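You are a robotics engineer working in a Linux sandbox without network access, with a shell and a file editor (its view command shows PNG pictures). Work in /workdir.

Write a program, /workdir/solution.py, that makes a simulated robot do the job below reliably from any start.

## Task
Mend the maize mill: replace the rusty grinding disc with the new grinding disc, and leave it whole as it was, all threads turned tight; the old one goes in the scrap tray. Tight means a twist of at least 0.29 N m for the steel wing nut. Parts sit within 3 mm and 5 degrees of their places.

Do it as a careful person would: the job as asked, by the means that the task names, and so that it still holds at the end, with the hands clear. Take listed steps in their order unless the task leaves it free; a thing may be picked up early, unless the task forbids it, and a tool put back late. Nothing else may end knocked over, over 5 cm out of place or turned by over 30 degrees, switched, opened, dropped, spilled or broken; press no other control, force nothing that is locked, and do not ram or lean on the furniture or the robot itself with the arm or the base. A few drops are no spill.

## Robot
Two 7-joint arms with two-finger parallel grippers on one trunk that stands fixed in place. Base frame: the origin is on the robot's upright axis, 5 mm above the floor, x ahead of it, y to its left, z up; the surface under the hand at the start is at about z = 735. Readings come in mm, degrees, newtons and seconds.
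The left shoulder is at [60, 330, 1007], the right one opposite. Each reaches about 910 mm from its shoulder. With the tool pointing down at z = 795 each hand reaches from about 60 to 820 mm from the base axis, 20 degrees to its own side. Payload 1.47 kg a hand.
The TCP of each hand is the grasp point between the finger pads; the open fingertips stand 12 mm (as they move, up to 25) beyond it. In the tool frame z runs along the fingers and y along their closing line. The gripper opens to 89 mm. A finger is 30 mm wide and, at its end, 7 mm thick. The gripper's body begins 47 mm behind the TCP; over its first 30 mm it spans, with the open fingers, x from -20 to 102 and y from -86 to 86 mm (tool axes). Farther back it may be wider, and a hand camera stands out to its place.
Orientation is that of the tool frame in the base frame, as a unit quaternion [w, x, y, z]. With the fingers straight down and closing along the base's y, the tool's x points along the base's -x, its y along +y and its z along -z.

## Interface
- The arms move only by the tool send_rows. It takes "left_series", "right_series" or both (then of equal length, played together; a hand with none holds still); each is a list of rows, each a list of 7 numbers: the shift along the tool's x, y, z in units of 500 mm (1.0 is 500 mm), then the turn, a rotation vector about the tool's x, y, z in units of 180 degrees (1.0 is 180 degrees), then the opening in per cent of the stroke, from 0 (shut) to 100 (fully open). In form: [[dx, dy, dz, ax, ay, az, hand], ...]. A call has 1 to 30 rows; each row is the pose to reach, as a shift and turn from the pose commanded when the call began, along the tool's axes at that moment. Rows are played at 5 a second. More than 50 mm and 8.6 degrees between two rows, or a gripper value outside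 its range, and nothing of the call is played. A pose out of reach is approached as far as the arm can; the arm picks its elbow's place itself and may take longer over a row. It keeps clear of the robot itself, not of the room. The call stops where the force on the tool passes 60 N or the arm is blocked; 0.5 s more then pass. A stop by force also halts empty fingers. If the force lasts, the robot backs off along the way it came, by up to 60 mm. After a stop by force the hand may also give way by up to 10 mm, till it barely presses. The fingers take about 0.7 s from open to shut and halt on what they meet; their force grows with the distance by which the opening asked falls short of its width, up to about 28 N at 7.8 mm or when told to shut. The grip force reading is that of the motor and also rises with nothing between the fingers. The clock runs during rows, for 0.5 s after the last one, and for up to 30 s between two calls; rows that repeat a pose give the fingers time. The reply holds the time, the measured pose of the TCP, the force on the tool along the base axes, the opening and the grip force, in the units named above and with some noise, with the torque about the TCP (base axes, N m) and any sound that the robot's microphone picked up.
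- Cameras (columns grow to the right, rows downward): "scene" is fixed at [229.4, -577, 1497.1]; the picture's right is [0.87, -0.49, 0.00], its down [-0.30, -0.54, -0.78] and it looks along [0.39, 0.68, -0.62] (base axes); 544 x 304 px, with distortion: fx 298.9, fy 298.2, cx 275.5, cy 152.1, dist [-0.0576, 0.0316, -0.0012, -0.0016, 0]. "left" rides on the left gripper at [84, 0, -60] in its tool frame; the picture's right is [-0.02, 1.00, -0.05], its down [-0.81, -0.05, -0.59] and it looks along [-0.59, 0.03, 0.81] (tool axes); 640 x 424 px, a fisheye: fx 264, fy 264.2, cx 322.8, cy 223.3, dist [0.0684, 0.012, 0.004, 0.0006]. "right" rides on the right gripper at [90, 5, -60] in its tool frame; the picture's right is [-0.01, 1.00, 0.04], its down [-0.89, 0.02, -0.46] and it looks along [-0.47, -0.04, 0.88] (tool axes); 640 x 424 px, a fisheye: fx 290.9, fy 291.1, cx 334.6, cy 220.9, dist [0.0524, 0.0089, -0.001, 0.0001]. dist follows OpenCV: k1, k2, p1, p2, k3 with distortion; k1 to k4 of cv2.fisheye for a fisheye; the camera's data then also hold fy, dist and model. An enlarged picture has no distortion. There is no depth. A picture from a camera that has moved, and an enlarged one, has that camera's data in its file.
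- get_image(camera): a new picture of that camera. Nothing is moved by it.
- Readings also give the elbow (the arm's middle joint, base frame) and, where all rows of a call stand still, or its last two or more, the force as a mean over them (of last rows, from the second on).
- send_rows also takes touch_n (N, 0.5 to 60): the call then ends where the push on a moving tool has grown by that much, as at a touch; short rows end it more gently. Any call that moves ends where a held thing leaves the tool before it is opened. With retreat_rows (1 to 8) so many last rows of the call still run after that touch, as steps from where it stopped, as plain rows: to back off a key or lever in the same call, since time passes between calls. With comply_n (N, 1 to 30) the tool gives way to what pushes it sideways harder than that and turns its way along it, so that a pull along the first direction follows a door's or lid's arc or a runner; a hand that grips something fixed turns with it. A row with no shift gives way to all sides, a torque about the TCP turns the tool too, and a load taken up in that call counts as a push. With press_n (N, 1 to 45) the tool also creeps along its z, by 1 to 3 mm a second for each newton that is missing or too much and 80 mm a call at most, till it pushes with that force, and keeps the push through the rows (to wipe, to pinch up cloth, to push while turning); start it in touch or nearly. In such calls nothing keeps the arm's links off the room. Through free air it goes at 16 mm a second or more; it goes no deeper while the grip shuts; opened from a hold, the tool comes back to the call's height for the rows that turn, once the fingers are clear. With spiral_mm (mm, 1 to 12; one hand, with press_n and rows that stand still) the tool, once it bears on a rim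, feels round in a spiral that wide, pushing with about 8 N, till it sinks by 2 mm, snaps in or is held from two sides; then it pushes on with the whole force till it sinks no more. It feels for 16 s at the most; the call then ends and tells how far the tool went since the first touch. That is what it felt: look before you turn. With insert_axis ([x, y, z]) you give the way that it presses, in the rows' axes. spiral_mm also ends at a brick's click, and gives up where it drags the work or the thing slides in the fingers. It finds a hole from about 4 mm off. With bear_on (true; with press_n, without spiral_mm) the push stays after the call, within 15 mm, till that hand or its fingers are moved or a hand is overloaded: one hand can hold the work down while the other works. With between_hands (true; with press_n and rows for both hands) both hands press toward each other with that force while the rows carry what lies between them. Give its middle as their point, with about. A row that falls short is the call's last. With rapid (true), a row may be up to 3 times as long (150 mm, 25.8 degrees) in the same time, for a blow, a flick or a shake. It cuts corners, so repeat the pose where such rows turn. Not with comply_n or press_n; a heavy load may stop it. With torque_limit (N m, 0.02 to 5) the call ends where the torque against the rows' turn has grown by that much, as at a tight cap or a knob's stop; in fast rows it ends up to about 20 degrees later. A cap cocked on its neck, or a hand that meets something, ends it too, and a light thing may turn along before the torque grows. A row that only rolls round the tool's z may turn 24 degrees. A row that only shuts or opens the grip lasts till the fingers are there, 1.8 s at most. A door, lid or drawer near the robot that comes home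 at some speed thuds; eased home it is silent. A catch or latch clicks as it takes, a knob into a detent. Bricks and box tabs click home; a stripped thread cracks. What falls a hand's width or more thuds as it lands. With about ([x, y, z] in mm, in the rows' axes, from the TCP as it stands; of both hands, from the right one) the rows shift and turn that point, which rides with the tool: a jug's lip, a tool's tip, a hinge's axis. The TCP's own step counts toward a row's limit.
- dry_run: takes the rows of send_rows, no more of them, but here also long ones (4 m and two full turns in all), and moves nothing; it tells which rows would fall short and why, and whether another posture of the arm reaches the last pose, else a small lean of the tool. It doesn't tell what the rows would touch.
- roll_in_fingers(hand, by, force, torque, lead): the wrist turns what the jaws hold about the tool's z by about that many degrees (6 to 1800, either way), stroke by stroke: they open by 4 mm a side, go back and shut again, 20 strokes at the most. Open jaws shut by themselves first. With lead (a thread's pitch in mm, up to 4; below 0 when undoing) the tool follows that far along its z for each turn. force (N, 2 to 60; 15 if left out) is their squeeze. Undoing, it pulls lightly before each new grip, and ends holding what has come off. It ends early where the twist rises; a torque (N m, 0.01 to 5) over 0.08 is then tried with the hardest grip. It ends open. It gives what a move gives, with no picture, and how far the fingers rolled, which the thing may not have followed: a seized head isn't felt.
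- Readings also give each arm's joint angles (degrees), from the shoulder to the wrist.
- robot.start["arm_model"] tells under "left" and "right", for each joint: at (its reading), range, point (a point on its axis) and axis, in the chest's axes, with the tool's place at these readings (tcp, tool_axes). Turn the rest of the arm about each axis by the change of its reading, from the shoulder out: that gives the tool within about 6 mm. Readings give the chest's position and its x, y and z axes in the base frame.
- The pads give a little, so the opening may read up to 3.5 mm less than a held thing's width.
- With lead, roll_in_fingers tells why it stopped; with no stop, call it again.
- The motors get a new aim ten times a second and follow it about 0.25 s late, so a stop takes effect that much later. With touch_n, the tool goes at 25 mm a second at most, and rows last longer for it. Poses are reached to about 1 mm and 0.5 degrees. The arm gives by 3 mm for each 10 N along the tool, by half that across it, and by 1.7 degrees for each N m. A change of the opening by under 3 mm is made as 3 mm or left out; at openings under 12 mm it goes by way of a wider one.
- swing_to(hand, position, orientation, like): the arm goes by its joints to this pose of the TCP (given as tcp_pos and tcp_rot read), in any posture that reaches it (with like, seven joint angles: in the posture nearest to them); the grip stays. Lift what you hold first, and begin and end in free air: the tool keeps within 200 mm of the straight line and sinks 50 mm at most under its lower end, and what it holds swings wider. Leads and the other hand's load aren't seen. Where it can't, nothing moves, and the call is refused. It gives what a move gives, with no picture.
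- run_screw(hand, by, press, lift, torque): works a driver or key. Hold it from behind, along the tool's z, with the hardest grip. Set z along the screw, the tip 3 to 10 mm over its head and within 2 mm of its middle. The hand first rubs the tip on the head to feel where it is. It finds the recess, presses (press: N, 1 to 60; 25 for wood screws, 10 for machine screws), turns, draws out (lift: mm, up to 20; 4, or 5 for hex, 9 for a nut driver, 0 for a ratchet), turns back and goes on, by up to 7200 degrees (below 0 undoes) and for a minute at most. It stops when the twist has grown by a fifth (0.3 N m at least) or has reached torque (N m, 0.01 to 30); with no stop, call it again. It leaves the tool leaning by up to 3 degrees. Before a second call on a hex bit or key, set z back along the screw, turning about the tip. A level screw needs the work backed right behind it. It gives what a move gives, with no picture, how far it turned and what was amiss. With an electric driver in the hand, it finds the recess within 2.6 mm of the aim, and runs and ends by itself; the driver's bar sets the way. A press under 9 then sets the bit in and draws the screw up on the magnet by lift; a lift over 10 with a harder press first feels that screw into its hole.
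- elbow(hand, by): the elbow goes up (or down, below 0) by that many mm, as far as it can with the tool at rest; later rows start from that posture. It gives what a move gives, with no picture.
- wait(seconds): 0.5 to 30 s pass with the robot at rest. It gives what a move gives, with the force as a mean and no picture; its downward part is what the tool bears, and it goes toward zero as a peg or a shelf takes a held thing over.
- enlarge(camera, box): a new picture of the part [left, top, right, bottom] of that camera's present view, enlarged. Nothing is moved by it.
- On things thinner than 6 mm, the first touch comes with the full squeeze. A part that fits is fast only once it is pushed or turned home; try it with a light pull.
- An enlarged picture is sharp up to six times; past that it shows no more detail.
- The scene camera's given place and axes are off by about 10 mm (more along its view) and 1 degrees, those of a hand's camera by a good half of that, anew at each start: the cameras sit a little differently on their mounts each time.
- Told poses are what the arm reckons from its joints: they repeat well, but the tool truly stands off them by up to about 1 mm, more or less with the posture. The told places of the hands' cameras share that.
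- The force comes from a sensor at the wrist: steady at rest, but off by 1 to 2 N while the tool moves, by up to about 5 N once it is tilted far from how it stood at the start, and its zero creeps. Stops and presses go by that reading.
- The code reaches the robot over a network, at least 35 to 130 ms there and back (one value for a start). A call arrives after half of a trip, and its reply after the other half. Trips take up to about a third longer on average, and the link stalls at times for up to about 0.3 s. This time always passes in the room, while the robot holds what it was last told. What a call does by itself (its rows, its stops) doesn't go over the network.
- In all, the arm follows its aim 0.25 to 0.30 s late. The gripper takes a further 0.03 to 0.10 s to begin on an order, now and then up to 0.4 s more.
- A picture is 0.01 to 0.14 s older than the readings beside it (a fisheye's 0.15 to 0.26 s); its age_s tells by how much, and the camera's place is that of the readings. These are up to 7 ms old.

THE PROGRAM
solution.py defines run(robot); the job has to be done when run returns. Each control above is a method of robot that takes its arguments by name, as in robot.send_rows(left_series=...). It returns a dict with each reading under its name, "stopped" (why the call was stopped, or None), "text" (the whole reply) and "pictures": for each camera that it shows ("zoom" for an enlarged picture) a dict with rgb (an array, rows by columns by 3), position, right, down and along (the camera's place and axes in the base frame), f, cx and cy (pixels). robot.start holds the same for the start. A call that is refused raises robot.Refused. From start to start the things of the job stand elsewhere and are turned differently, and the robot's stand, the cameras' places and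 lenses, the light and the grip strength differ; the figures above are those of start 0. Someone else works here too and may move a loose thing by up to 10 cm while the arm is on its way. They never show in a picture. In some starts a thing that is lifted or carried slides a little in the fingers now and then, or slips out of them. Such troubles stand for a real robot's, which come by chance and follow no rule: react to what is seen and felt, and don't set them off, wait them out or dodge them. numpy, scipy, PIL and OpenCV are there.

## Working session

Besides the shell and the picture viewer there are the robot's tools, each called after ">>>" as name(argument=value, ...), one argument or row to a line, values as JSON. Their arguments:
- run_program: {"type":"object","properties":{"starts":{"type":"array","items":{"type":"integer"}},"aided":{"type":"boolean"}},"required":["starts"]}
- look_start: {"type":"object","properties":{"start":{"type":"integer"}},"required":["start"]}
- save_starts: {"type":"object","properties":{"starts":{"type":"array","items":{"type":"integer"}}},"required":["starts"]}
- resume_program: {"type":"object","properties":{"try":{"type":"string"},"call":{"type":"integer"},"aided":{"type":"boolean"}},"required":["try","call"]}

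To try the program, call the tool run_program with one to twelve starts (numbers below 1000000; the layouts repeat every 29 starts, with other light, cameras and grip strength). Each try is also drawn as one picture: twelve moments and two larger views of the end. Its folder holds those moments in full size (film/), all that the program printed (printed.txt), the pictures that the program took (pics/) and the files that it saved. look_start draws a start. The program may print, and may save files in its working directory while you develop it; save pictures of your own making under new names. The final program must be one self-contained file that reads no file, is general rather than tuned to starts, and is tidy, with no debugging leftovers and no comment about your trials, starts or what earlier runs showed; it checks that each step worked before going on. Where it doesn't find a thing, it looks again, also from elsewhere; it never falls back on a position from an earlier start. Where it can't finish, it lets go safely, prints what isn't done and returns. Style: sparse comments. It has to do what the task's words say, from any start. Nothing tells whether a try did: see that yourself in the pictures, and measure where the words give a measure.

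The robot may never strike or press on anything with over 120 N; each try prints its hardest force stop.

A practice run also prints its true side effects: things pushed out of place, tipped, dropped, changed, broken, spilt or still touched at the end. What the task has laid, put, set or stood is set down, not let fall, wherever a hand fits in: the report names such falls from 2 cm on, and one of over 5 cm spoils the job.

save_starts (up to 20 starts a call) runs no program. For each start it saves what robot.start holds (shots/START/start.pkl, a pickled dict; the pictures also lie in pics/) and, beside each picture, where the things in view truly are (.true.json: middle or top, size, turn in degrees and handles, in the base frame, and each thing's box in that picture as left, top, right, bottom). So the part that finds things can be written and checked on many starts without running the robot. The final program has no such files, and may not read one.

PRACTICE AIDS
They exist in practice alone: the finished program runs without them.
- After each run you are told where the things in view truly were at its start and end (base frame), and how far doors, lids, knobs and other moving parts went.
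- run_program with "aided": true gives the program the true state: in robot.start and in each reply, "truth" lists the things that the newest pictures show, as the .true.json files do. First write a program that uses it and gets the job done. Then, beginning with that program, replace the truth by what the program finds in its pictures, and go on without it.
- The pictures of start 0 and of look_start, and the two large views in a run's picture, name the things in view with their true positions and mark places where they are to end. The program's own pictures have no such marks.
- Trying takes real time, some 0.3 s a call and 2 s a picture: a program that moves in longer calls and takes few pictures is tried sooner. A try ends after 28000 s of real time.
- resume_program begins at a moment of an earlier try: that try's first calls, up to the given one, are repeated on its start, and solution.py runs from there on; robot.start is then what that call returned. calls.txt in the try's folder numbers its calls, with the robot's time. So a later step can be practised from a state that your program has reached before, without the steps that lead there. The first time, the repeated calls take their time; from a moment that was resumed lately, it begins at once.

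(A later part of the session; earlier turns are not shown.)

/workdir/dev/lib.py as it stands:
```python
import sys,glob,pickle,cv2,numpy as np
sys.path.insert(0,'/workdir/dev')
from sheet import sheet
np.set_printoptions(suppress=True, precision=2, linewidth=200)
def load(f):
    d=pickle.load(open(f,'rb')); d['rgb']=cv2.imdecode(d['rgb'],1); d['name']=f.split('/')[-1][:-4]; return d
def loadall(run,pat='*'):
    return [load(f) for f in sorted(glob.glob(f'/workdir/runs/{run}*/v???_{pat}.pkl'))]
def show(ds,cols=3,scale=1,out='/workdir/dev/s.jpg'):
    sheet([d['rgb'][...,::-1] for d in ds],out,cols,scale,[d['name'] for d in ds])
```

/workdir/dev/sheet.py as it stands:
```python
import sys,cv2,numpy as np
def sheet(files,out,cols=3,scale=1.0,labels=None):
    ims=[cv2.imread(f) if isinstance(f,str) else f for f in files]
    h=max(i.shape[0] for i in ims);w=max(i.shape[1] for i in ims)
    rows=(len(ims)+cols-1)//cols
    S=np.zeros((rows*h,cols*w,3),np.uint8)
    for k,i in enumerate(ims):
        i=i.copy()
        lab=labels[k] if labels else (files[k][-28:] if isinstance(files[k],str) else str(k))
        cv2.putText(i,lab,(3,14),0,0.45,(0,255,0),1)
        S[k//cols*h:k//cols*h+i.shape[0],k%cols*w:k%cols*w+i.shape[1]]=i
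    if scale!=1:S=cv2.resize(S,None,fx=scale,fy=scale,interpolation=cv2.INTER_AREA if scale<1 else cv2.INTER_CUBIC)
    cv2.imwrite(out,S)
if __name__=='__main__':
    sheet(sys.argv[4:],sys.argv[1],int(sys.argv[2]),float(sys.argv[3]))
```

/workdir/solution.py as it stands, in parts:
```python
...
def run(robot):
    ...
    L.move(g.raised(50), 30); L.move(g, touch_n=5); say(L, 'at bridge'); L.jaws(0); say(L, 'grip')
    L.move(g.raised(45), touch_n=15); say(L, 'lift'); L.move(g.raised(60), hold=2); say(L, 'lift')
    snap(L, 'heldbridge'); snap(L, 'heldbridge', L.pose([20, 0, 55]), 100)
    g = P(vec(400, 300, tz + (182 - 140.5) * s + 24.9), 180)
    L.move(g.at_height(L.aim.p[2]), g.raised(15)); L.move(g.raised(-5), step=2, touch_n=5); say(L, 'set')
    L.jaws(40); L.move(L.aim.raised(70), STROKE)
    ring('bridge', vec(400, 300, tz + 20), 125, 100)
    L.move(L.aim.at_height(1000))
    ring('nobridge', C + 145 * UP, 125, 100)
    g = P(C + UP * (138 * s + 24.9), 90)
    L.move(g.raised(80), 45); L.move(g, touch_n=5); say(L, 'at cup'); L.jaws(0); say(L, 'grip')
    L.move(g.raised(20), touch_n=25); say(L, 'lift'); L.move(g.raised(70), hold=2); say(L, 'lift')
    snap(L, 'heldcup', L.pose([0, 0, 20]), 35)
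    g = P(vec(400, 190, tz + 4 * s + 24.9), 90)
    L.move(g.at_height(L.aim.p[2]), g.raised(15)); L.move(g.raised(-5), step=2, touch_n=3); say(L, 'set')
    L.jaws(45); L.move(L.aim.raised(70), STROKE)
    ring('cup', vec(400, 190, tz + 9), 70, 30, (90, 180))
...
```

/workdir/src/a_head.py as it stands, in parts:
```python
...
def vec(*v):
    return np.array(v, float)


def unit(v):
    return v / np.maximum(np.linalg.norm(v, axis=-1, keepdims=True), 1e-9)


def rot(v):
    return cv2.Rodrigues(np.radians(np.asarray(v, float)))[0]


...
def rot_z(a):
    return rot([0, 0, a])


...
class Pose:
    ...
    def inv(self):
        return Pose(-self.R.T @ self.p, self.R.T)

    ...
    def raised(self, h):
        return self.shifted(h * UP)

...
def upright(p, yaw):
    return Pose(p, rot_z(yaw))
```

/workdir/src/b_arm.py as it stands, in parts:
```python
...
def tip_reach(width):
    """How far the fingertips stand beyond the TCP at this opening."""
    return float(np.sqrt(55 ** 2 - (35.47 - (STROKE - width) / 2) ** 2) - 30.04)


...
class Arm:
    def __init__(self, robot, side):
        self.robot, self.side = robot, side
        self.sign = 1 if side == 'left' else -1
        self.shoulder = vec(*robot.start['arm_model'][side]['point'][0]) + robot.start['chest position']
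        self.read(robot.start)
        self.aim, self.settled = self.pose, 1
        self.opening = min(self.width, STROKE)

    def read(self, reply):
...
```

View /workdir/dev/s.jpg

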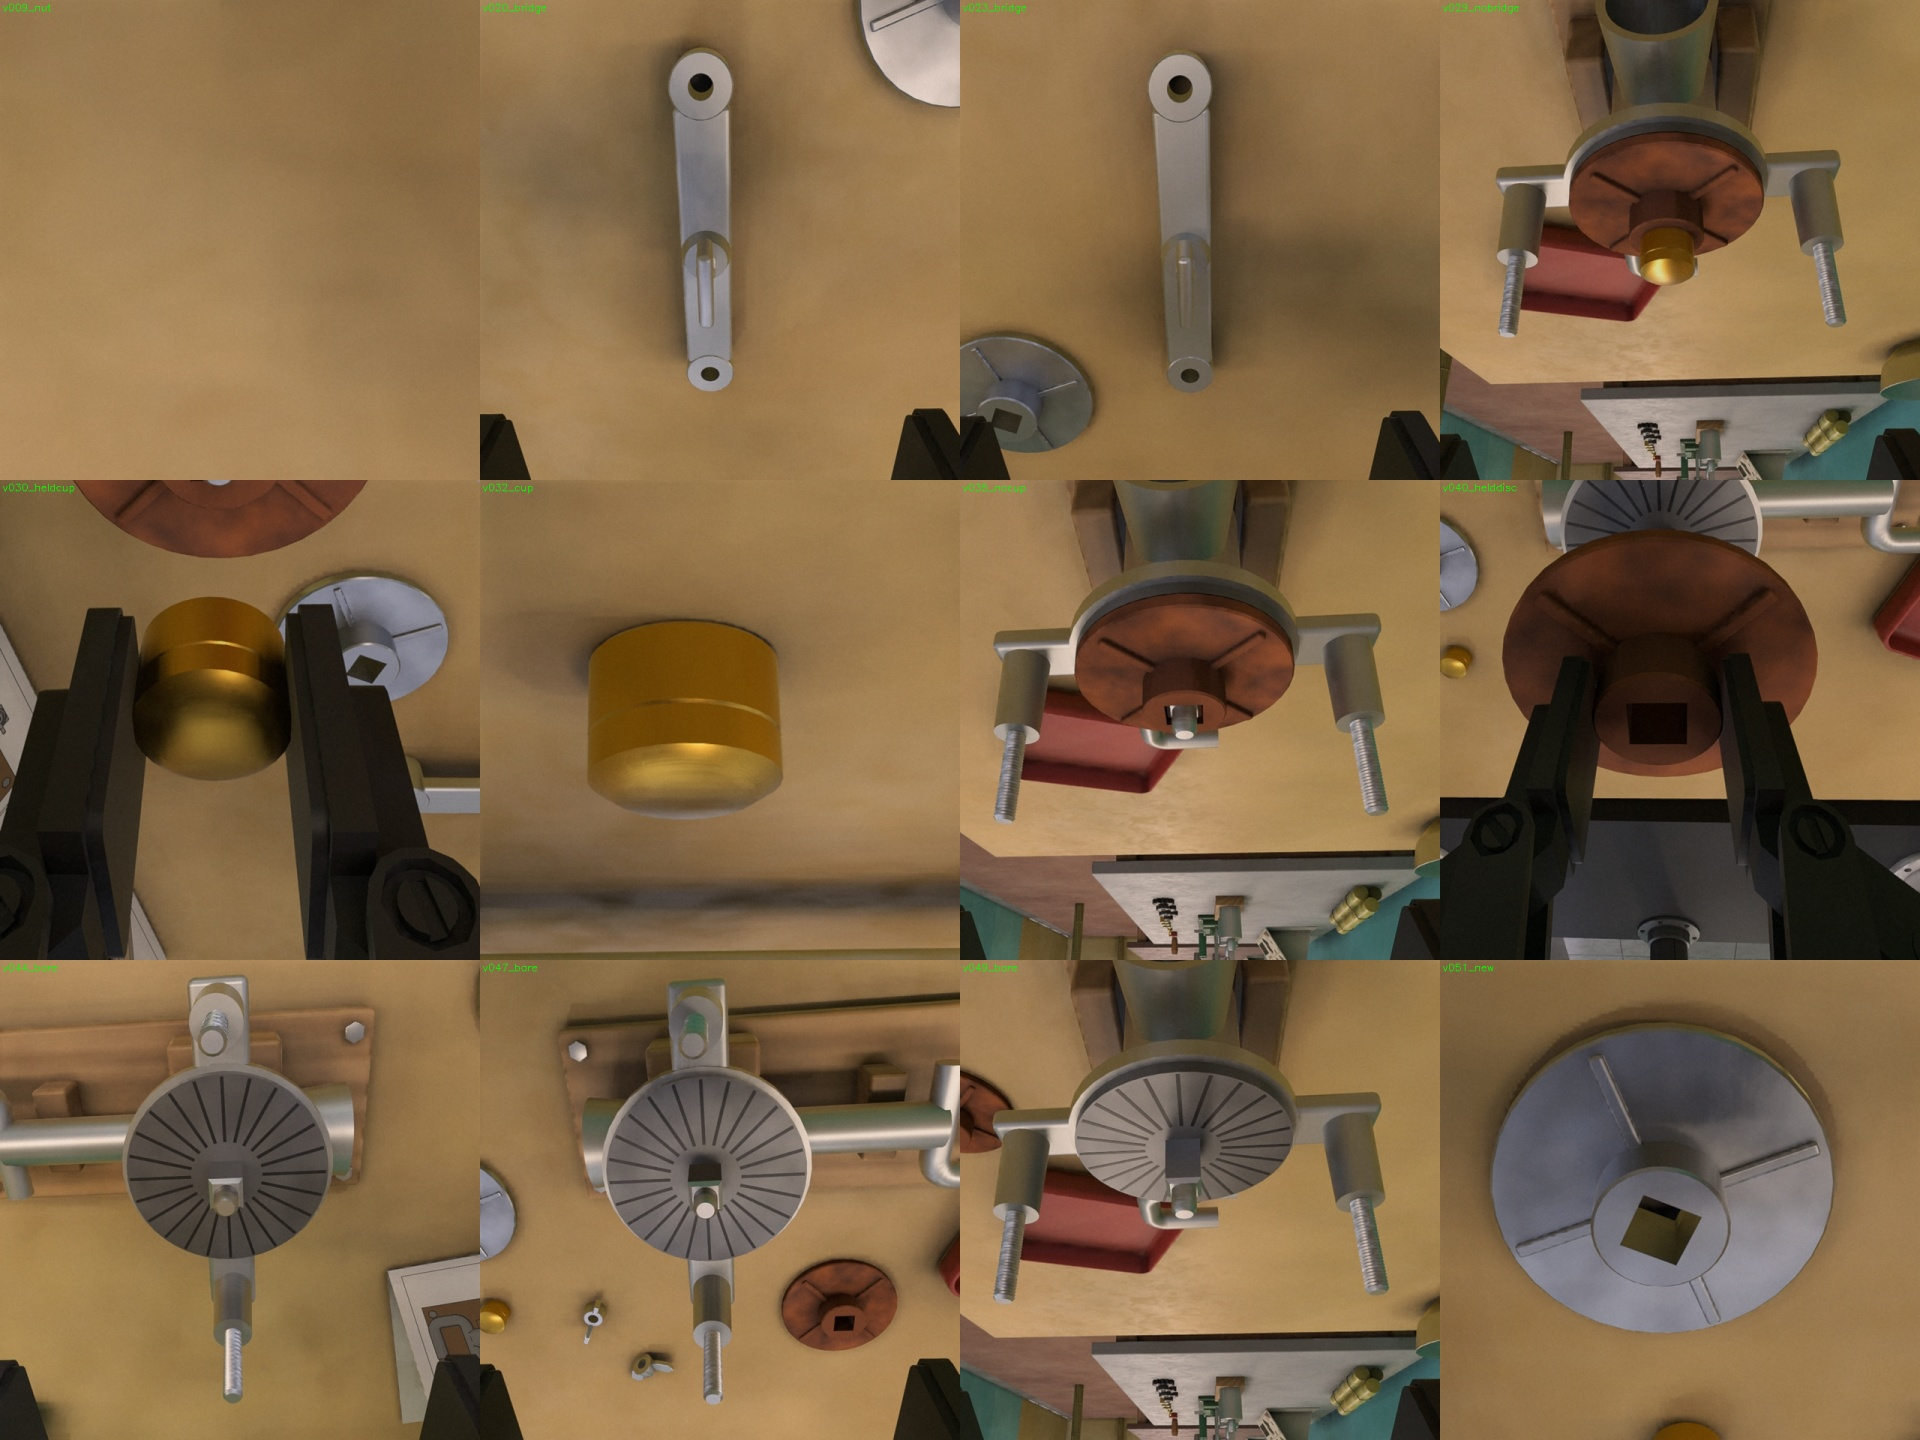

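```bash
cd /workdir; cat > src/c_vision.py <<'E'


# ---------------------------------------------------------------- edge models and their fit

class Shape:
    """Sharp edges, round bodies (for their outlines) and convex solids (for what they hide)."""

    def __init__(self, spacing=2.):
        self.spacing = spacing
        self.points, self.tangents = np.zeros((0, 3)), np.zeros((0, 3))
        self.cones, self.solids, self.corners = [], [], np.zeros((0, 3))

    def edge(self, points, tangents):
        self.points = np.vstack([self.points, points])
        self.tangents = np.vstack([self.tangents, np.broadcast_to(tangents, points.shape)])

    def spread(self, length, least=1):
        n = max(least, int(length / self.spacing + .37))
        return (np.arange(n)[:, None] + .5) / n

    def line(self, a, b):
        a, b = vec(*a), vec(*b)
        self.edge(a + self.spread(np.linalg.norm(b - a)) * (b - a), unit(b - a))

    def loop(self, corners):
        for a, b in zip(corners, np.roll(corners, 1, 0)):
            self.line(a, b)

    def circle(self, r, z, x=0.):
        a = 2 * np.pi * self.spread(2 * np.pi * r, 24)
        self.edge(np.c_[x + r * np.cos(a), r * np.sin(a), z + 0 * a], np.c_[-np.sin(a), np.cos(a), 0 * a])

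    def solid(self, corners):
        self.corners = np.vstack([self.corners, corners])
        self.solids.append(np.unique(np.round(ConvexHull(corners).equations, 4), axis=0))

    def cone(self, r0, z0, r1, z1, x=0., rims=(True, True)):
        for r, z, wanted in ((r0, z0, rims[0]), (r1, z1, rims[1])):
            if wanted:
                self.circle(r, z, x)
        self.cones.append((x, r0, z0, r1, z1))
        a = np.arange(20) * np.pi / 10
        self.solid(np.vstack([np.c_[x + r * np.cos(a), r * np.sin(a), z + 0 * a] for r, z in ((r0, z0), (r1, z1))]))

    def prism(self, face, depth, edges=True):
        face = np.array(face, float)
        if edges:
            self.loop(face)
            self.loop(face + depth)
            for p in face:
                self.line(p, p + depth)
        self.solid(np.vstack([face, face + depth]))

    def box(self, xs, ys, zs, edges=True):
        face = [(xs[i], ys[j], zs[0]) for i, j in ((0, 0), (1, 0), (1, 1), (0, 1))]
        self.prism(face, vec(0, 0, zs[1] - zs[0]), edges)

    def edges_from(self, eye):
        points, tangents = [self.points], [self.tangents]
        for x, r0, z0, r1, z1 in self.cones:
            d = eye[:2] - (x, 0)
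            cosine = (r0 + (r1 - r0) * (eye[2] - z0) / (z1 - z0)) / max(np.hypot(*d), 1e-6)
            if abs(cosine) < .95:
                for side in (-1, 1):
                    a = np.arctan2(d[1], d[0]) + side * np.arccos(cosine)
                    lo, hi = (vec(x + r * np.cos(a), r * np.sin(a), z) for r, z in ((r0, z0), (r1, z1)))
                    t = self.spread(abs(z1 - z0))
                    points.append(lo + t * (hi - lo))
                    tangents.append(unit(hi - lo) + 0 * t)
        return np.vstack(points), np.vstack(tangents)

    def hides(self, eye, points, shrink=.25):
        hidden = np.zeros(len(points), bool)
        for planes in self.solids:
            at_eye = planes[:, :3] @ eye + planes[:, 3] + shrink
            slope = (points - eye) @ planes[:, :3].T
            t = -at_eye / np.where(np.abs(slope) < 1e-9, 1e-9, slope)
            hidden |= np.where(slope <= -1e-9, t, 0).max(1).clip(0) < np.where(slope > -1e-9, t, 1).min(1).clip(None, 1)
        return hidden


class Item:
    """A shape at a pose. play is the spread allowed in a fit: shift, turn (along axes) and size."""

    def __init__(self, shape, pose, scale=1., play=None, axes=None):
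        self.shape, self.pose, self.scale = shape, pose, scale
        self.play = np.zeros(7)
        if play is not None:
            self.play[:len(play)] = play
        self.axes = np.eye(3) if axes is None else axes
        self.score = 0.

    def local(self, points):
        return self.pose.inv()(points) / self.scale

    def world(self, points):
        return self.pose(np.asarray(points) * self.scale)

    def hides(self, eye, points, shrink=.25):
        return self.shape.hides(self.local(eye), self.local(points), shrink)

    def visible_edges(self, eye, others=()):
        points, tangents = self.shape.edges_from(self.local(eye))
        keep = ~self.shape.hides(self.local(eye), points)
        points, tangents = self.world(points[keep]), tangents[keep] @ self.pose.R.T
        keep = np.linalg.norm(np.cross(tangents, unit(points - eye)), axis=1) > .25
        for other in others:
            if other is not self:
                keep &= ~other.hides(eye, points)
        return points[keep], tangents[keep]


class View:
    """A picture of a hand camera. mount holds that camera's shift and turn against its told place."""

    def __init__(self, picture, tool, width, mount):
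        self.rgb, self.tool, self.width, self.mount = np.ascontiguousarray(picture['rgb']), tool, width, mount
        u, _, vt = np.linalg.svd(np.c_[picture['right'], picture['down'], picture['along']])
        self.told = Pose(picture['position'], u @ vt)
        self.focal = vec(picture['f'], picture.get('fy', picture['f']))
        self.centre = vec(picture['cx'], picture['cy'])
        self.lens = picture['dist'] if picture.get('model') == 'fisheye' else None
        self.size = vec(*self.rgb.shape[1::-1])
        self.smoothed = {}

    @property
    def camera(self):
        return Pose(self.told.p + self.tool.R @ self.mount[:3], rot(self.tool.R @ self.mount[3:]) @ self.told.R)

    def bend(self, angle):
        return angle * (1 + sum(k * angle ** (2 * i + 2) for i, k in enumerate(self.lens)))

    def pixels(self, rays):
        if self.lens is None:
            return rays[..., :2] / np.maximum(rays[..., 2:], 1e-3) * self.focal + self.centre
        off = np.maximum(np.linalg.norm(rays[..., :2], axis=-1, keepdims=True), 1e-9)
        return rays[..., :2] / off * self.bend(np.arctan2(off, rays[..., 2:])) * self.focal + self.centre

    def project(self, points):
        return self.pixels(self.camera.inv()(points))

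    def rays(self, pixels):
        q = (np.asarray(pixels, float) - self.centre) / self.focal
        off = np.maximum(np.linalg.norm(q, axis=-1, keepdims=True), 1e-9)
        angles = np.linspace(0, 1.6, 200)
        angle = np.arctan(off) if self.lens is None else np.interp(off, self.bend(angles), angles)
        return np.concatenate([q / off * np.sin(angle), np.cos(angle)], -1) @ self.camera.R.T

    def on_level(self, pixels, z):
        eye, rays = self.camera.p, self.rays(pixels)
        return eye + rays * (z - eye[2]) / np.minimum(rays[..., 2:], -1e-3)

    def inside(self, pixels, border=3):
        return np.all((pixels > border) & (pixels < self.size - 1 - border), axis=-1)

    def image(self, blur):
        """Smoothed picture on a scale where contrast hardly depends on brightness."""
        blur = float(2 ** (np.round(2 * np.log2(max(blur, 1.))) / 2))
        if blur not in self.smoothed:
            self.smoothed = {blur: np.log(cv2.GaussianBlur(self.rgb.astype(np.float32), (0, 0), .8 * blur) + 25)}
        return self.smoothed[blur], blur

    def fingers(self):
        place = Pose([0, self.width / 2, tip_reach(self.width)])
        return [Item(FINGER, self.tool * Pose(R=rot_z(a)) * place) for a in (0, 180)]


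def sample(image, pixels):
    flat = pixels.reshape(-1, 2).astype(np.float32)
    grid = np.resize(flat, (-(-len(flat) // 1024), 1024, 2))
    values = cv2.remap(image, grid, None, cv2.INTER_LINEAR, borderMode=cv2.BORDER_REPLICATE)
    return values.reshape((-1,) + image.shape[2:])[:len(flat)].reshape(pixels.shape[:-1] + image.shape[2:])


def edge_candidates(view, points, tangents, reach):
    """For each model point: the strongest picture edges across it, as offsets in mm along a direction."""
    at = view.project(points)
    keep = view.inside(at)
    points, tangents, at = points[keep], tangents[keep], at[keep]
    if len(points) < 3:
        return None
    across = unit(np.cross(tangents, points - view.camera.p))
    along = unit(view.project(points + .1 * tangents) - at)
    normal = np.c_[-along[:, 1], along[:, 0]]
    gain = np.sum((view.project(points + .1 * across) - at) * normal, 1) / .1
    density = float(np.median(np.abs(gain)))
    image, step = view.image(max(reach * density / 16, .2 * density))
    n = int(np.ceil(reach * density / step)) + 3
    line = at[:, None] + step * np.arange(-n, n + 1)[None, :, None] * normal[:, None]
    profile = sum(sample(image, line + k * step * along[:, None]) for k in (-1.5, 0, 1.5)) / 3
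    slope = np.linalg.norm(profile[:, 2:] - profile[:, :-2], axis=2)
    lo, mid, hi = slope[:, :-2], slope[:, 1:-1], slope[:, 2:]
    offset = np.arange(2 - n, n - 1) + .5 * (lo - hi) / np.minimum(lo - 2 * mid + hi, -1e-9)
    strength = np.where((mid > lo) & (mid >= hi), mid ** 2 / (mid ** 2 + .1 ** 2), 0)
    best = np.argsort(-strength, 1)[:, :5]
    offset, strength = np.take_along_axis(offset, best, 1).clip(-n, n), np.take_along_axis(strength, best, 1)
    return points, across, offset * step / gain[:, None], strength, np.full(len(points), step / density)


def match_weights(offset, strength, shift, spread):
    """Soft choice among each point's candidate edges: the offset aimed at and the trust in it."""
    near = strength * np.exp(-.5 * ((offset - shift[:, None]) / spread[:, None]) ** 2)
    total = near.sum(1)
    return (near * offset).sum(1) / np.maximum(total, 1e-12), total / (total + .15), near.max(1)


def fit(items, views, reaches=(6, 3, 1.5), around=(), calibrate=False):
    """Move the items (and, to calibrate, the camera mount) till their edges lie on the pictures' edges."""
    mount = views[0].mount
    play = np.concatenate([i.play for i in items] + [vec(5, 5, 5, .8, .8, .8) * calibrate])
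    free = play > 0
    moved = np.r_[np.zeros(7 * len(items)), mount]
    for reach in reaches:
        blocks = []
        for view in views:
            eye, fingers = view.camera.p, view.fingers()
            scene = [*items, *around, *fingers]
            for k, item in enumerate(items + fingers * calibrate):
                found = edge_candidates(view, *item.visible_edges(eye, scene), reach)
                if found is None:
                    continue
                points, across = found[:2]
                J = np.zeros((len(points), len(play)))
                if k < len(items):
                    arm = points - item.pose.p
                    J[:, 7 * k:7 * k + 7] = np.c_[across @ item.axes, np.radians(np.cross(arm, across)) @ item.axes,
                                                  np.sum(arm * across, 1)]
                J[:, -6:] = -np.c_[across @ view.tool.R, np.radians(np.cross(points - eye, across)) @ view.tool.R]
                blocks.append((J[:, free], *found[2:], np.full(len(points), k)))
        for item in items:
            item.score = 0.
        if not blocks:
            break
        J, offset, strength, grain, owner = (np.concatenate(b) for b in zip(*blocks))
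        change = np.zeros(free.sum())
        for width in np.geomspace(.5, .15, 10) * reach:
            spread = np.maximum(width, .7 * grain)
            goal, trust, _ = match_weights(offset, strength, J @ change, spread)
            weight = trust / (3 * spread) ** 2
            change = np.linalg.solve((J.T * weight) @ J + np.diag(play[free] ** -2.),
                                     (J.T * weight) @ goal - moved[free] / play[free] ** 2)
        support = match_weights(offset, strength, J @ change, np.maximum(.4, grain))[2]
        step = np.zeros(len(play))
        step[free] = change
        moved += step
        mount += step[-6:]
        for k, item in enumerate(items):
            d = step[7 * k:7 * k + 7]
            item.pose = Pose(item.pose.p + item.axes @ d[:3], rot(item.axes @ d[3:6]) @ item.pose.R)
            item.scale *= 1 + d[6]
            item.score = float(support[owner == k].sum() / (np.sum(owner == k) + 10))
    return items[0] if items else None
E
cat > dev/geo.py <<'E'
G0=dict(f_hw=15.,f_t=7.,f_len=37.,f_y=0.,f_z=0.,
 fd_r=45.,fd_z0=107.,fd_z1=112.,fl_r=48.5,fl_z0=99.,ear_x=80.,ear_y=13.,ear_z0=99.,ear_z1=107.,sx=68.,post_r=10.,post_z=140.5,stud_r=4.,stud_z=175.,stud_rt=3.2,stud_zt=176.,sq=7.,sq_z=131.,pin_r=5.,pin_z=142.,pin_rt=3.6,pin_zt=144.,gr_w=.6,gr_a=0.,
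 d_r=45.,d_z=5.,hub_r=17.,hub_z0=8.,hub_z=22.,hole=7.7,rib_w=1.8,rib_z=9.,rib_r=41.,
 c_r=12.,c_z=14.5,c_rt=6.,c_zt=17.5,c_g=9.,
 b_r=12.,b_z=22.5,b_hole=4.8,bar_y=10.5,bar_z0=14.5,bar_z1=22.,col_r0=11.,col_r1=8.,col_z=29.,scr_r=4.,h_x=14.,h_y=3.,h_z0=39.,h_z1=57.,
 n_r0=9.5,n_r1=7.2,n_z=11.,n_hole=4.1,w_t=1.7,w0r=8.,w0z=1.,w1r=17.,w1z=7.,w2r=21.,w2z=16.,w3r=17.,w3z=20.,w4r=12.,w4z=17.,w5r=6.,w5z=10.)
def build(G,Shape,rot_z,vec):
    import numpy as np
    from types import SimpleNamespace
    g=SimpleNamespace(**G); S={}
    s=S['finger']=Shape(1.5)
    for x in(-g.f_hw,g.f_hw):
        for y in (g.f_y,g.f_t): s.line((x,y,g.f_z-4),(x,y,g.f_z-32))
    for y in (g.f_y,g.f_t): s.line((-11,y,g.f_z),(11,y,g.f_z))
    s.box((-g.f_hw,g.f_hw),(g.f_y,g.f_t),(g.f_z-45,g.f_z),False)
    s.box((-8,8),(6,14),(-70,-8),False)
    s=S['base']=Shape()
    s.cone(g.fd_r,g.fd_z0,g.fd_r,g.fd_z1); s.cone(g.fl_r,g.fl_z0,g.fl_r,g.fd_z0)
    for k in(-1,1):
        s.box((k*40,k*g.ear_x),(-g.ear_y,g.ear_y),(g.ear_z0,g.ear_z1))
        s.cone(g.post_r,g.ear_z1,g.post_r,g.post_z,k*g.sx); s.cone(g.stud_r,g.post_z,g.stud_r,g.stud_z,k*g.sx); s.circle(g.stud_rt,g.stud_zt,k*g.sx)
    s.box((-g.sq,g.sq),(-g.sq,g.sq),(g.fd_z1,g.sq_z)); s.cone(g.pin_r,g.sq_z,g.pin_r,g.pin_z); s.circle(g.pin_rt,g.pin_zt)
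    s=S['disc']=Shape()
    s.cone(g.d_r,0,g.d_r,g.d_z); s.cone(g.hub_r,g.hub_z0,g.hub_r,g.hub_z)
    for k in range(4):
        R=rot_z(45+90*k)
        for y in(-g.rib_w,g.rib_w): s.line(R@(19,y,g.rib_z),R@(g.rib_r-1,y,g.rib_z))
    s.spacing=.8
    s.loop([rot_z(90*k)@(g.hole,g.hole,g.hub_z) for k in range(4)])
    s=S['cup']=Shape(1.)
    s.cone(g.c_r,0,g.c_r,g.c_z); s.cone(g.c_r,g.c_z,g.c_rt,g.c_zt,rims=(False,False)); s.circle(g.c_r,g.c_g)
    s=S['bridge']=Shape()
    for k in(-1,1):
        s.cone(g.b_r,0,g.b_r,g.b_z,k*g.sx); s.circle(g.b_hole,g.b_z,k*g.sx)
        for z in(g.bar_z0,g.bar_z1): s.line((-60,k*g.bar_y,z),(60,k*g.bar_y,z))
    s.box((-62,62),(-g.bar_y,g.bar_y),(g.bar_z0,g.bar_z1),False)
    s.cone(g.col_r0,g.b_z,g.col_r1,g.col_z); s.cone(g.scr_r,g.col_z,g.scr_r,g.h_z0,rims=(False,False))
    s.box((-g.h_x,g.h_x),(-g.h_y,g.h_y),(g.h_z0,g.h_z1))
    s=S['nut']=Shape(1.)
    s.cone(g.n_r0,0,g.n_r1,g.n_z); s.circle(g.n_hole,g.n_z)
    for k in(-1,1):
        s.prism([(k*G[f'w{i}r'],-g.w_t,G[f'w{i}z']) for i in range(6) if f'w{i}r' in G],vec(0,2*g.w_t,0))
    return S
E
cat >> dev/lib.py <<'E'
def src(*names):
    ns={}
    for n in names:
        f=glob.glob(f'/workdir/src/{n}_*.py')[0]; exec(compile(open(f).read(),f,'exec'),ns)
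    return ns
def overlay(view,items,around=(),zoom=1,fing=True,crop=None):
    im=cv2.resize(view.rgb[...,::-1],None,fx=zoom,fy=zoom,interpolation=cv2.INTER_CUBIC); F=view.fingers()
    cols=[(0,255,0),(255,0,255),(0,0,255),(255,255,0),(255,0,0),(0,255,255)]
    for k,it in enumerate(list(items)+(F if fing else [])):
        p,_=it.visible_edges(view.camera.p,[*items,*around,*F])
        for u in (view.project(p)+.5)*zoom-.5:
            if np.abs(u).max()<5000: cv2.circle(im,(int(u[0]*16),int(u[1]*16)),10,cols[k%6],-1,cv2.LINE_AA,4)
    if crop is not None:
        u=(view.project(np.array(crop[0],float))+.5)*zoom; im=cv2.getRectSubPix(im,(crop[1],crop[1]),(float(round(u[0]))+.5,float(round(u[1]))+.5))
    return im
E
python3 - <<'E'
import sys;sys.path.insert(0,'/workdir/dev')
from lib import *
ds=loadall('006')
a=cv2.imread('/workdir/runs/004_start24/pics/003_zoom.png')[320:440,0:120]
b=ds[3]['rgb'][470:590,240:360,::-1]
fs=sorted(glob.glob('/workdir/runs/005_start24/pics/*zoom.png'))
c=ds[47]['rgb'][450:570,130:260,::-1]
sheet([cv2.resize(x,(480,480),interpolation=cv2.INTER_CUBIC)[::-1,::-1] for x in (a,b,c,cv2.imread(fs[-3]))],'/workdir/dev/s.jpg',4)
E
```

```text
(no output)
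```

View /workdir/dev/s.jpg

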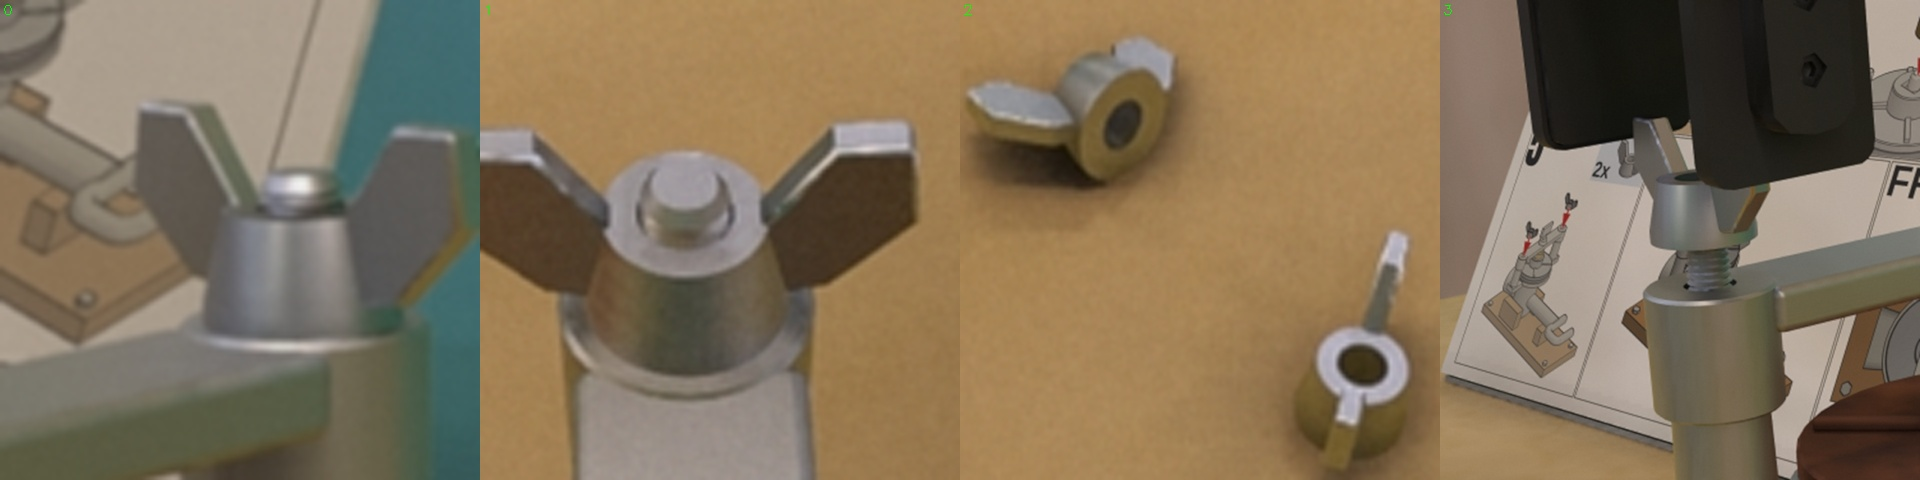

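```bash
cd /workdir; sed -i 's/w0r=8.,w0z=1.,.*w5z=10.)/w0r=7.,w0z=1.5,w1r=20.,w1z=11.,w2r=21.,w2z=19.5,w3r=14.,w3z=20.,w4r=7.,w4z=11.)/' dev/geo.py
cat > dev/geofit.py <<'E'
from lib import *
import geo,json
ns=src('a','b','c'); globals().update({k:v for k,v in ns.items() if not k.startswith('__')})
class Rec(Shape):
    log=None; play=None
    def spread(s,length,least=1):
        n=max(least,int(length/s.spacing+.37))
        if Rec.play is not None: n=next(Rec.play)
        elif Rec.log is not None: Rec.log.append(n)
        return (np.arange(n)[:,None]+.5)/n
    def solid(s,c):
        if Rec.play is None: Shape.solid(s,c)
def geofit(ds,scene,X,sig,reaches,jit=(.4,.1),X0=None):
    """X: dict of all params (geometry + poses + m0..m5); scene(d,X)-> list of (name,Pose,scale)"""
    X0=dict(X0 or X); keys=[k for k in X if sig.get(k,0)>0]; nv=len(ds); jv=np.zeros((nv,6))
    mount=np.array([X[f'm{i}'] for i in range(6)])
    views=[View(d,Pose(d['tool_p'],d['tool_R']),d['width'],mount) for d in ds]
    def items(S,d,v,X,j):
        ns['FINGER']=S['finger']; Jt=Pose(v.tool.p+j[:3],rot(j[3:]))*Pose(-v.tool.p)
        return [Item(S[n],Jt*p,s) for n,p,s in scene(d,X)]+v.fingers()
    def pts(X):
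        S=geo.build(X,Rec,rot_z,vec); out=[]
        for d,v,j in zip(ds,views,jv):
            its=items(S,d,v,X,j); e=v.camera.p
            out.append([(it,*it.shape.edges_from(it.local(e))) for it in its])
        return out
    for reach in reaches:
        Rec.log=[];Rec.play=None; base=pts(X); log=Rec.log; Rec.log=None
        B=[]
        for vi,(v,row) in enumerate(zip(views,base)):
            e=v.camera.p
            for ii,(it,p,t) in enumerate(row):
                P=it.world(p);T=t@it.pose.R.T
                keep=v.inside(v.project(P))&(np.linalg.norm(np.cross(T,unit(P-e)),axis=1)>.25)
                for o,_,_ in row: keep&=~o.hides(e,P)
                f=edge_candidates(v,P[keep],T[keep],reach)
                if f is None: continue
                J=np.zeros((keep.sum(),len(keys)+6*nv),np.float32); a=f[1]
                if ii<len(row)-2: J[:,len(keys)+6*vi:len(keys)+6*vi+6]=np.c_[a,np.radians(np.cross(f[0]-v.tool.p,a))]
                Jm=-np.c_[a@v.tool.R,np.radians(np.cross(f[0]-e,a))@v.tool.R]
                for i in range(6):
                    if f'm{i}' in keys: J[:,keys.index(f'm{i}')]=Jm[:,i]
                B.append((vi,ii,keep,f,J))
        for ki,k in enumerate(keys):
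            if k[0]=='m' and k[1:].isdigit(): continue
            Rec.play=iter(log); o=pts({**X,k:X[k]+1e-3}); Rec.play=None
            for vi,ii,keep,f,J in B:
                it,p,t=o[vi][ii]; J[:,ki]=np.sum((it.world(p[keep])-f[0])*f[1],1)/1e-3
        J=np.concatenate([b[4] for b in B]); off,st,gr=(np.concatenate([b[3][i] for b in B]) for i in(2,3,4))
        pl=np.r_[[sig[k] for k in keys],np.tile([jit[0]]*3+[jit[1]]*3,nv)]; mv=np.r_[[X[k]-X0[k] for k in keys],jv.ravel()]
        ch=np.zeros(J.shape[1],np.float32)
        for w in np.geomspace(.5,.15,8)*reach:
            sp=np.maximum(w,.7*gr); goal,tr,_=match_weights(off,st,J@ch,sp); W=(tr/(3*sp)**2).astype(np.float32)
            ch=np.linalg.solve((J.T*W)@J+np.diag(pl**-2.),(J.T*W)@goal-mv/pl**2).astype(np.float32)
        print(reach,len(J),'score',match_weights(off,st,J@ch,np.maximum(.4,gr))[2].mean(),flush=True)
        for k,c in zip(keys,ch): X[k]+=float(c)
        jv+=ch[len(keys):].reshape(-1,6); mount[:]=[X[f'm{i}'] for i in range(6)]
    S=geo.build(X,Shape,rot_z,vec)
    return views,[items(S,d,v,X,j)[:-2] for d,v,j in zip(ds,views,jv)],jv
def scene(d,X):
    t=d['name'][5:]; s=X['s']; tz=X['tz']; M=upright((X['x'],X['y'],tz),X['yaw']); o=[]
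    st=['bare','nocup','nobridge','full']
    if t=='fing': t='full'
    if t in st:
        k=st.index(t); o=[('base',M,s)]
        if k>0:o.append(('disc',M.raised(s*X['zd']),s))
        if k>1:o.append(('cup',M.raised(s*(X['zd']+X['hub_z'])),s))
        if k>2:
            o.append(('bridge',M.raised(s*X['post_z']),s))
            for q in(-1,1): o.append(('nut',M*Pose((q*X['sx']*s,0,s*(X['post_z']+X['b_z']))),s))
    else:
        n={'bridge':'bridge','cup':'cup','rusty':'disc','new':'disc'}[t]
        o=[(n,upright((X[t+'X'],X[t+'Y'],tz),X[t+'A']),s)]
    return o
if __name__=='__main__':
    ds=[d for d in loadall('006') if 'held' not in d['name'] and 'nut' not in d['name']]
    X=dict(geo.G0); sig={k:2. for k in X}
    P=dict(s=1.025,tz=732.6,x=570.2,y=2,yaw=1,zd=112.,bridgeX=400,bridgeY=300,bridgeA=0,cupX=401,cupY=189,cupA=0,rustyX=400,rustyY=-100,rustyA=1,newX=501,newY=194,newA=-115,m0=0,m1=0,m2=0,m3=0,m4=0,m5=0)
    X.update(P); X0=dict(X); ps={k:1. for k in P}; ps.update(s=0,m0=5,m1=5,m2=5,cupA=0)
    geofit(ds,scene,X,{k:v for k,v in ps.items() if k[0]=='m'},(12,6,4),(.1,.02),X0)
    geofit(ds,scene,X,{**sig,**ps,'gr_w':0,'gr_a':0},(4,3,2),(.3,.05),X0)
    V,I,jv=geofit(ds,scene,X,{**sig,**ps,'gr_w':0,'gr_a':0},(2,1.5,1),(.3,.05),X0)
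    print({k:round(v,2) for k,v in X.items()}); print(jv.std(0),np.abs(jv).max(0))
    json.dump(X,open('/workdir/dev/X.json','w'))
    nm=[d['name'][:4] for d in ds]
    sheet([overlay(V[nm.index(n)],I[nm.index(n)]) for n in('v005','v003','v007','v049','v032','v051')],'/workdir/dev/s.jpg',3)
E
cd dev; time python3 geofit.py
```

```text
12 43492 score 0.5233902607706936
6 43960 score 0.4526994035561766
4 43978 score 0.47898114911326756
4 44197 score 0.5337890086040955
3 46981 score 0.629356958184165
2 47765 score 0.6461112619267015
2 48697 score 0.6511678139883418
1.5 48673 score 0.6545701741670747
1 48351 score 0.6568034470714257
{'f_hw': 17.09, 'f_t': 0.85, 'f_len': 37.0, 'f_y': 0.84, 'f_z': 1.75, 'fd_r': 44.48, 'fd_z0': 112.29, 'fd_z1': 112.3, 'fl_r': 44.45, 'fl_z0': 94.83, 'ear_x': 78.5, 'ear_y': 11.45, 'ear_z0': 104.17, 'ear_z1': 104.27, 'sx': 67.28, 'post_r': 9.16, 'post_z': 140.29, 'stud_r': 3.89, 'stud_z': 175.33, 'stud_rt': 2.95, 'stud_zt': 176.67, 'sq': 6.98, 'sq_z': 130.66, 'pin_r': 4.73, 'pin_z': 141.26, 'pin_rt': 3.57, 'pin_zt': 143.01, 'gr_w': 0.6, 'gr_a': 0.0, 'd_r': 44.42, 'd_z': 5.06, 'hub_r': 16.8, 'hub_z0': 6.36, 'hub_z': 21.71, 'hole': 7.41, 'rib_w': 1.7, 'rib_z': 7.76, 'rib_r': 41.0, 'c_r': 11.78, 'c_z': 15.63, 'c_rt': 6.21, 'c_zt': 17.99, 'c_g': 9.81, 'b_r': 11.67, 'b_z': 21.96, 'b_hole': 4.49, 'bar_y': 10.66, 'bar_z0': 20.69, 'bar_z1': 20.69, 'col_r0': 10.79, 'col_r1': 8.88, 'col_z': 28.9, 'scr_r': 3.87, 'h_x': 15.46, 'h_y': 2.68, 'h_z0': 40.23, 'h_z1': 55.66, 'n_r0': 9.29, 'n_r1': 4.05, 'n_z': 13.48, 'n_hole': 4.12, 'w_t': 2.94, 'w0r': 5.29, 'w0z': 3.74, 'w1r': 18.6, 'w1z': 12.98, 'w2r': 23.62, 'w2z': 21.37, 'w3r': 12.23, 'w3z': 24.13, 'w4r': 3.34, 'w4z': 11.01, 's': 1.02, 'tz': 733.11, 'x': 569.77, 'y': 1.77, 'yaw': 0.44, 'zd': 112.37, 'bridgeX':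 400.21, 'bridgeY': 300.11, 'bridgeA': -0.49, 'cupX': 400.6, 'cupY': 188.66, 'cupA': 0, 'rustyX': 399.54, 'rustyY': -100.68, 'rustyA': 0.53, 'newX': 500.84, 'newY': 194.51, 'newA': -115.04, 'm0': 1.84, 'm1': 3.13, 'm2': -1.2, 'm3': 0.04, 'm4': -0.08, 'm5': -0.5}
[0.18 0.2  0.25 0.02 0.02 0.02] [0.42 0.62 0.66 0.05 0.06 0.05]
real	0m31.666s
user	0m37.529s
sys	0m2.454s
```

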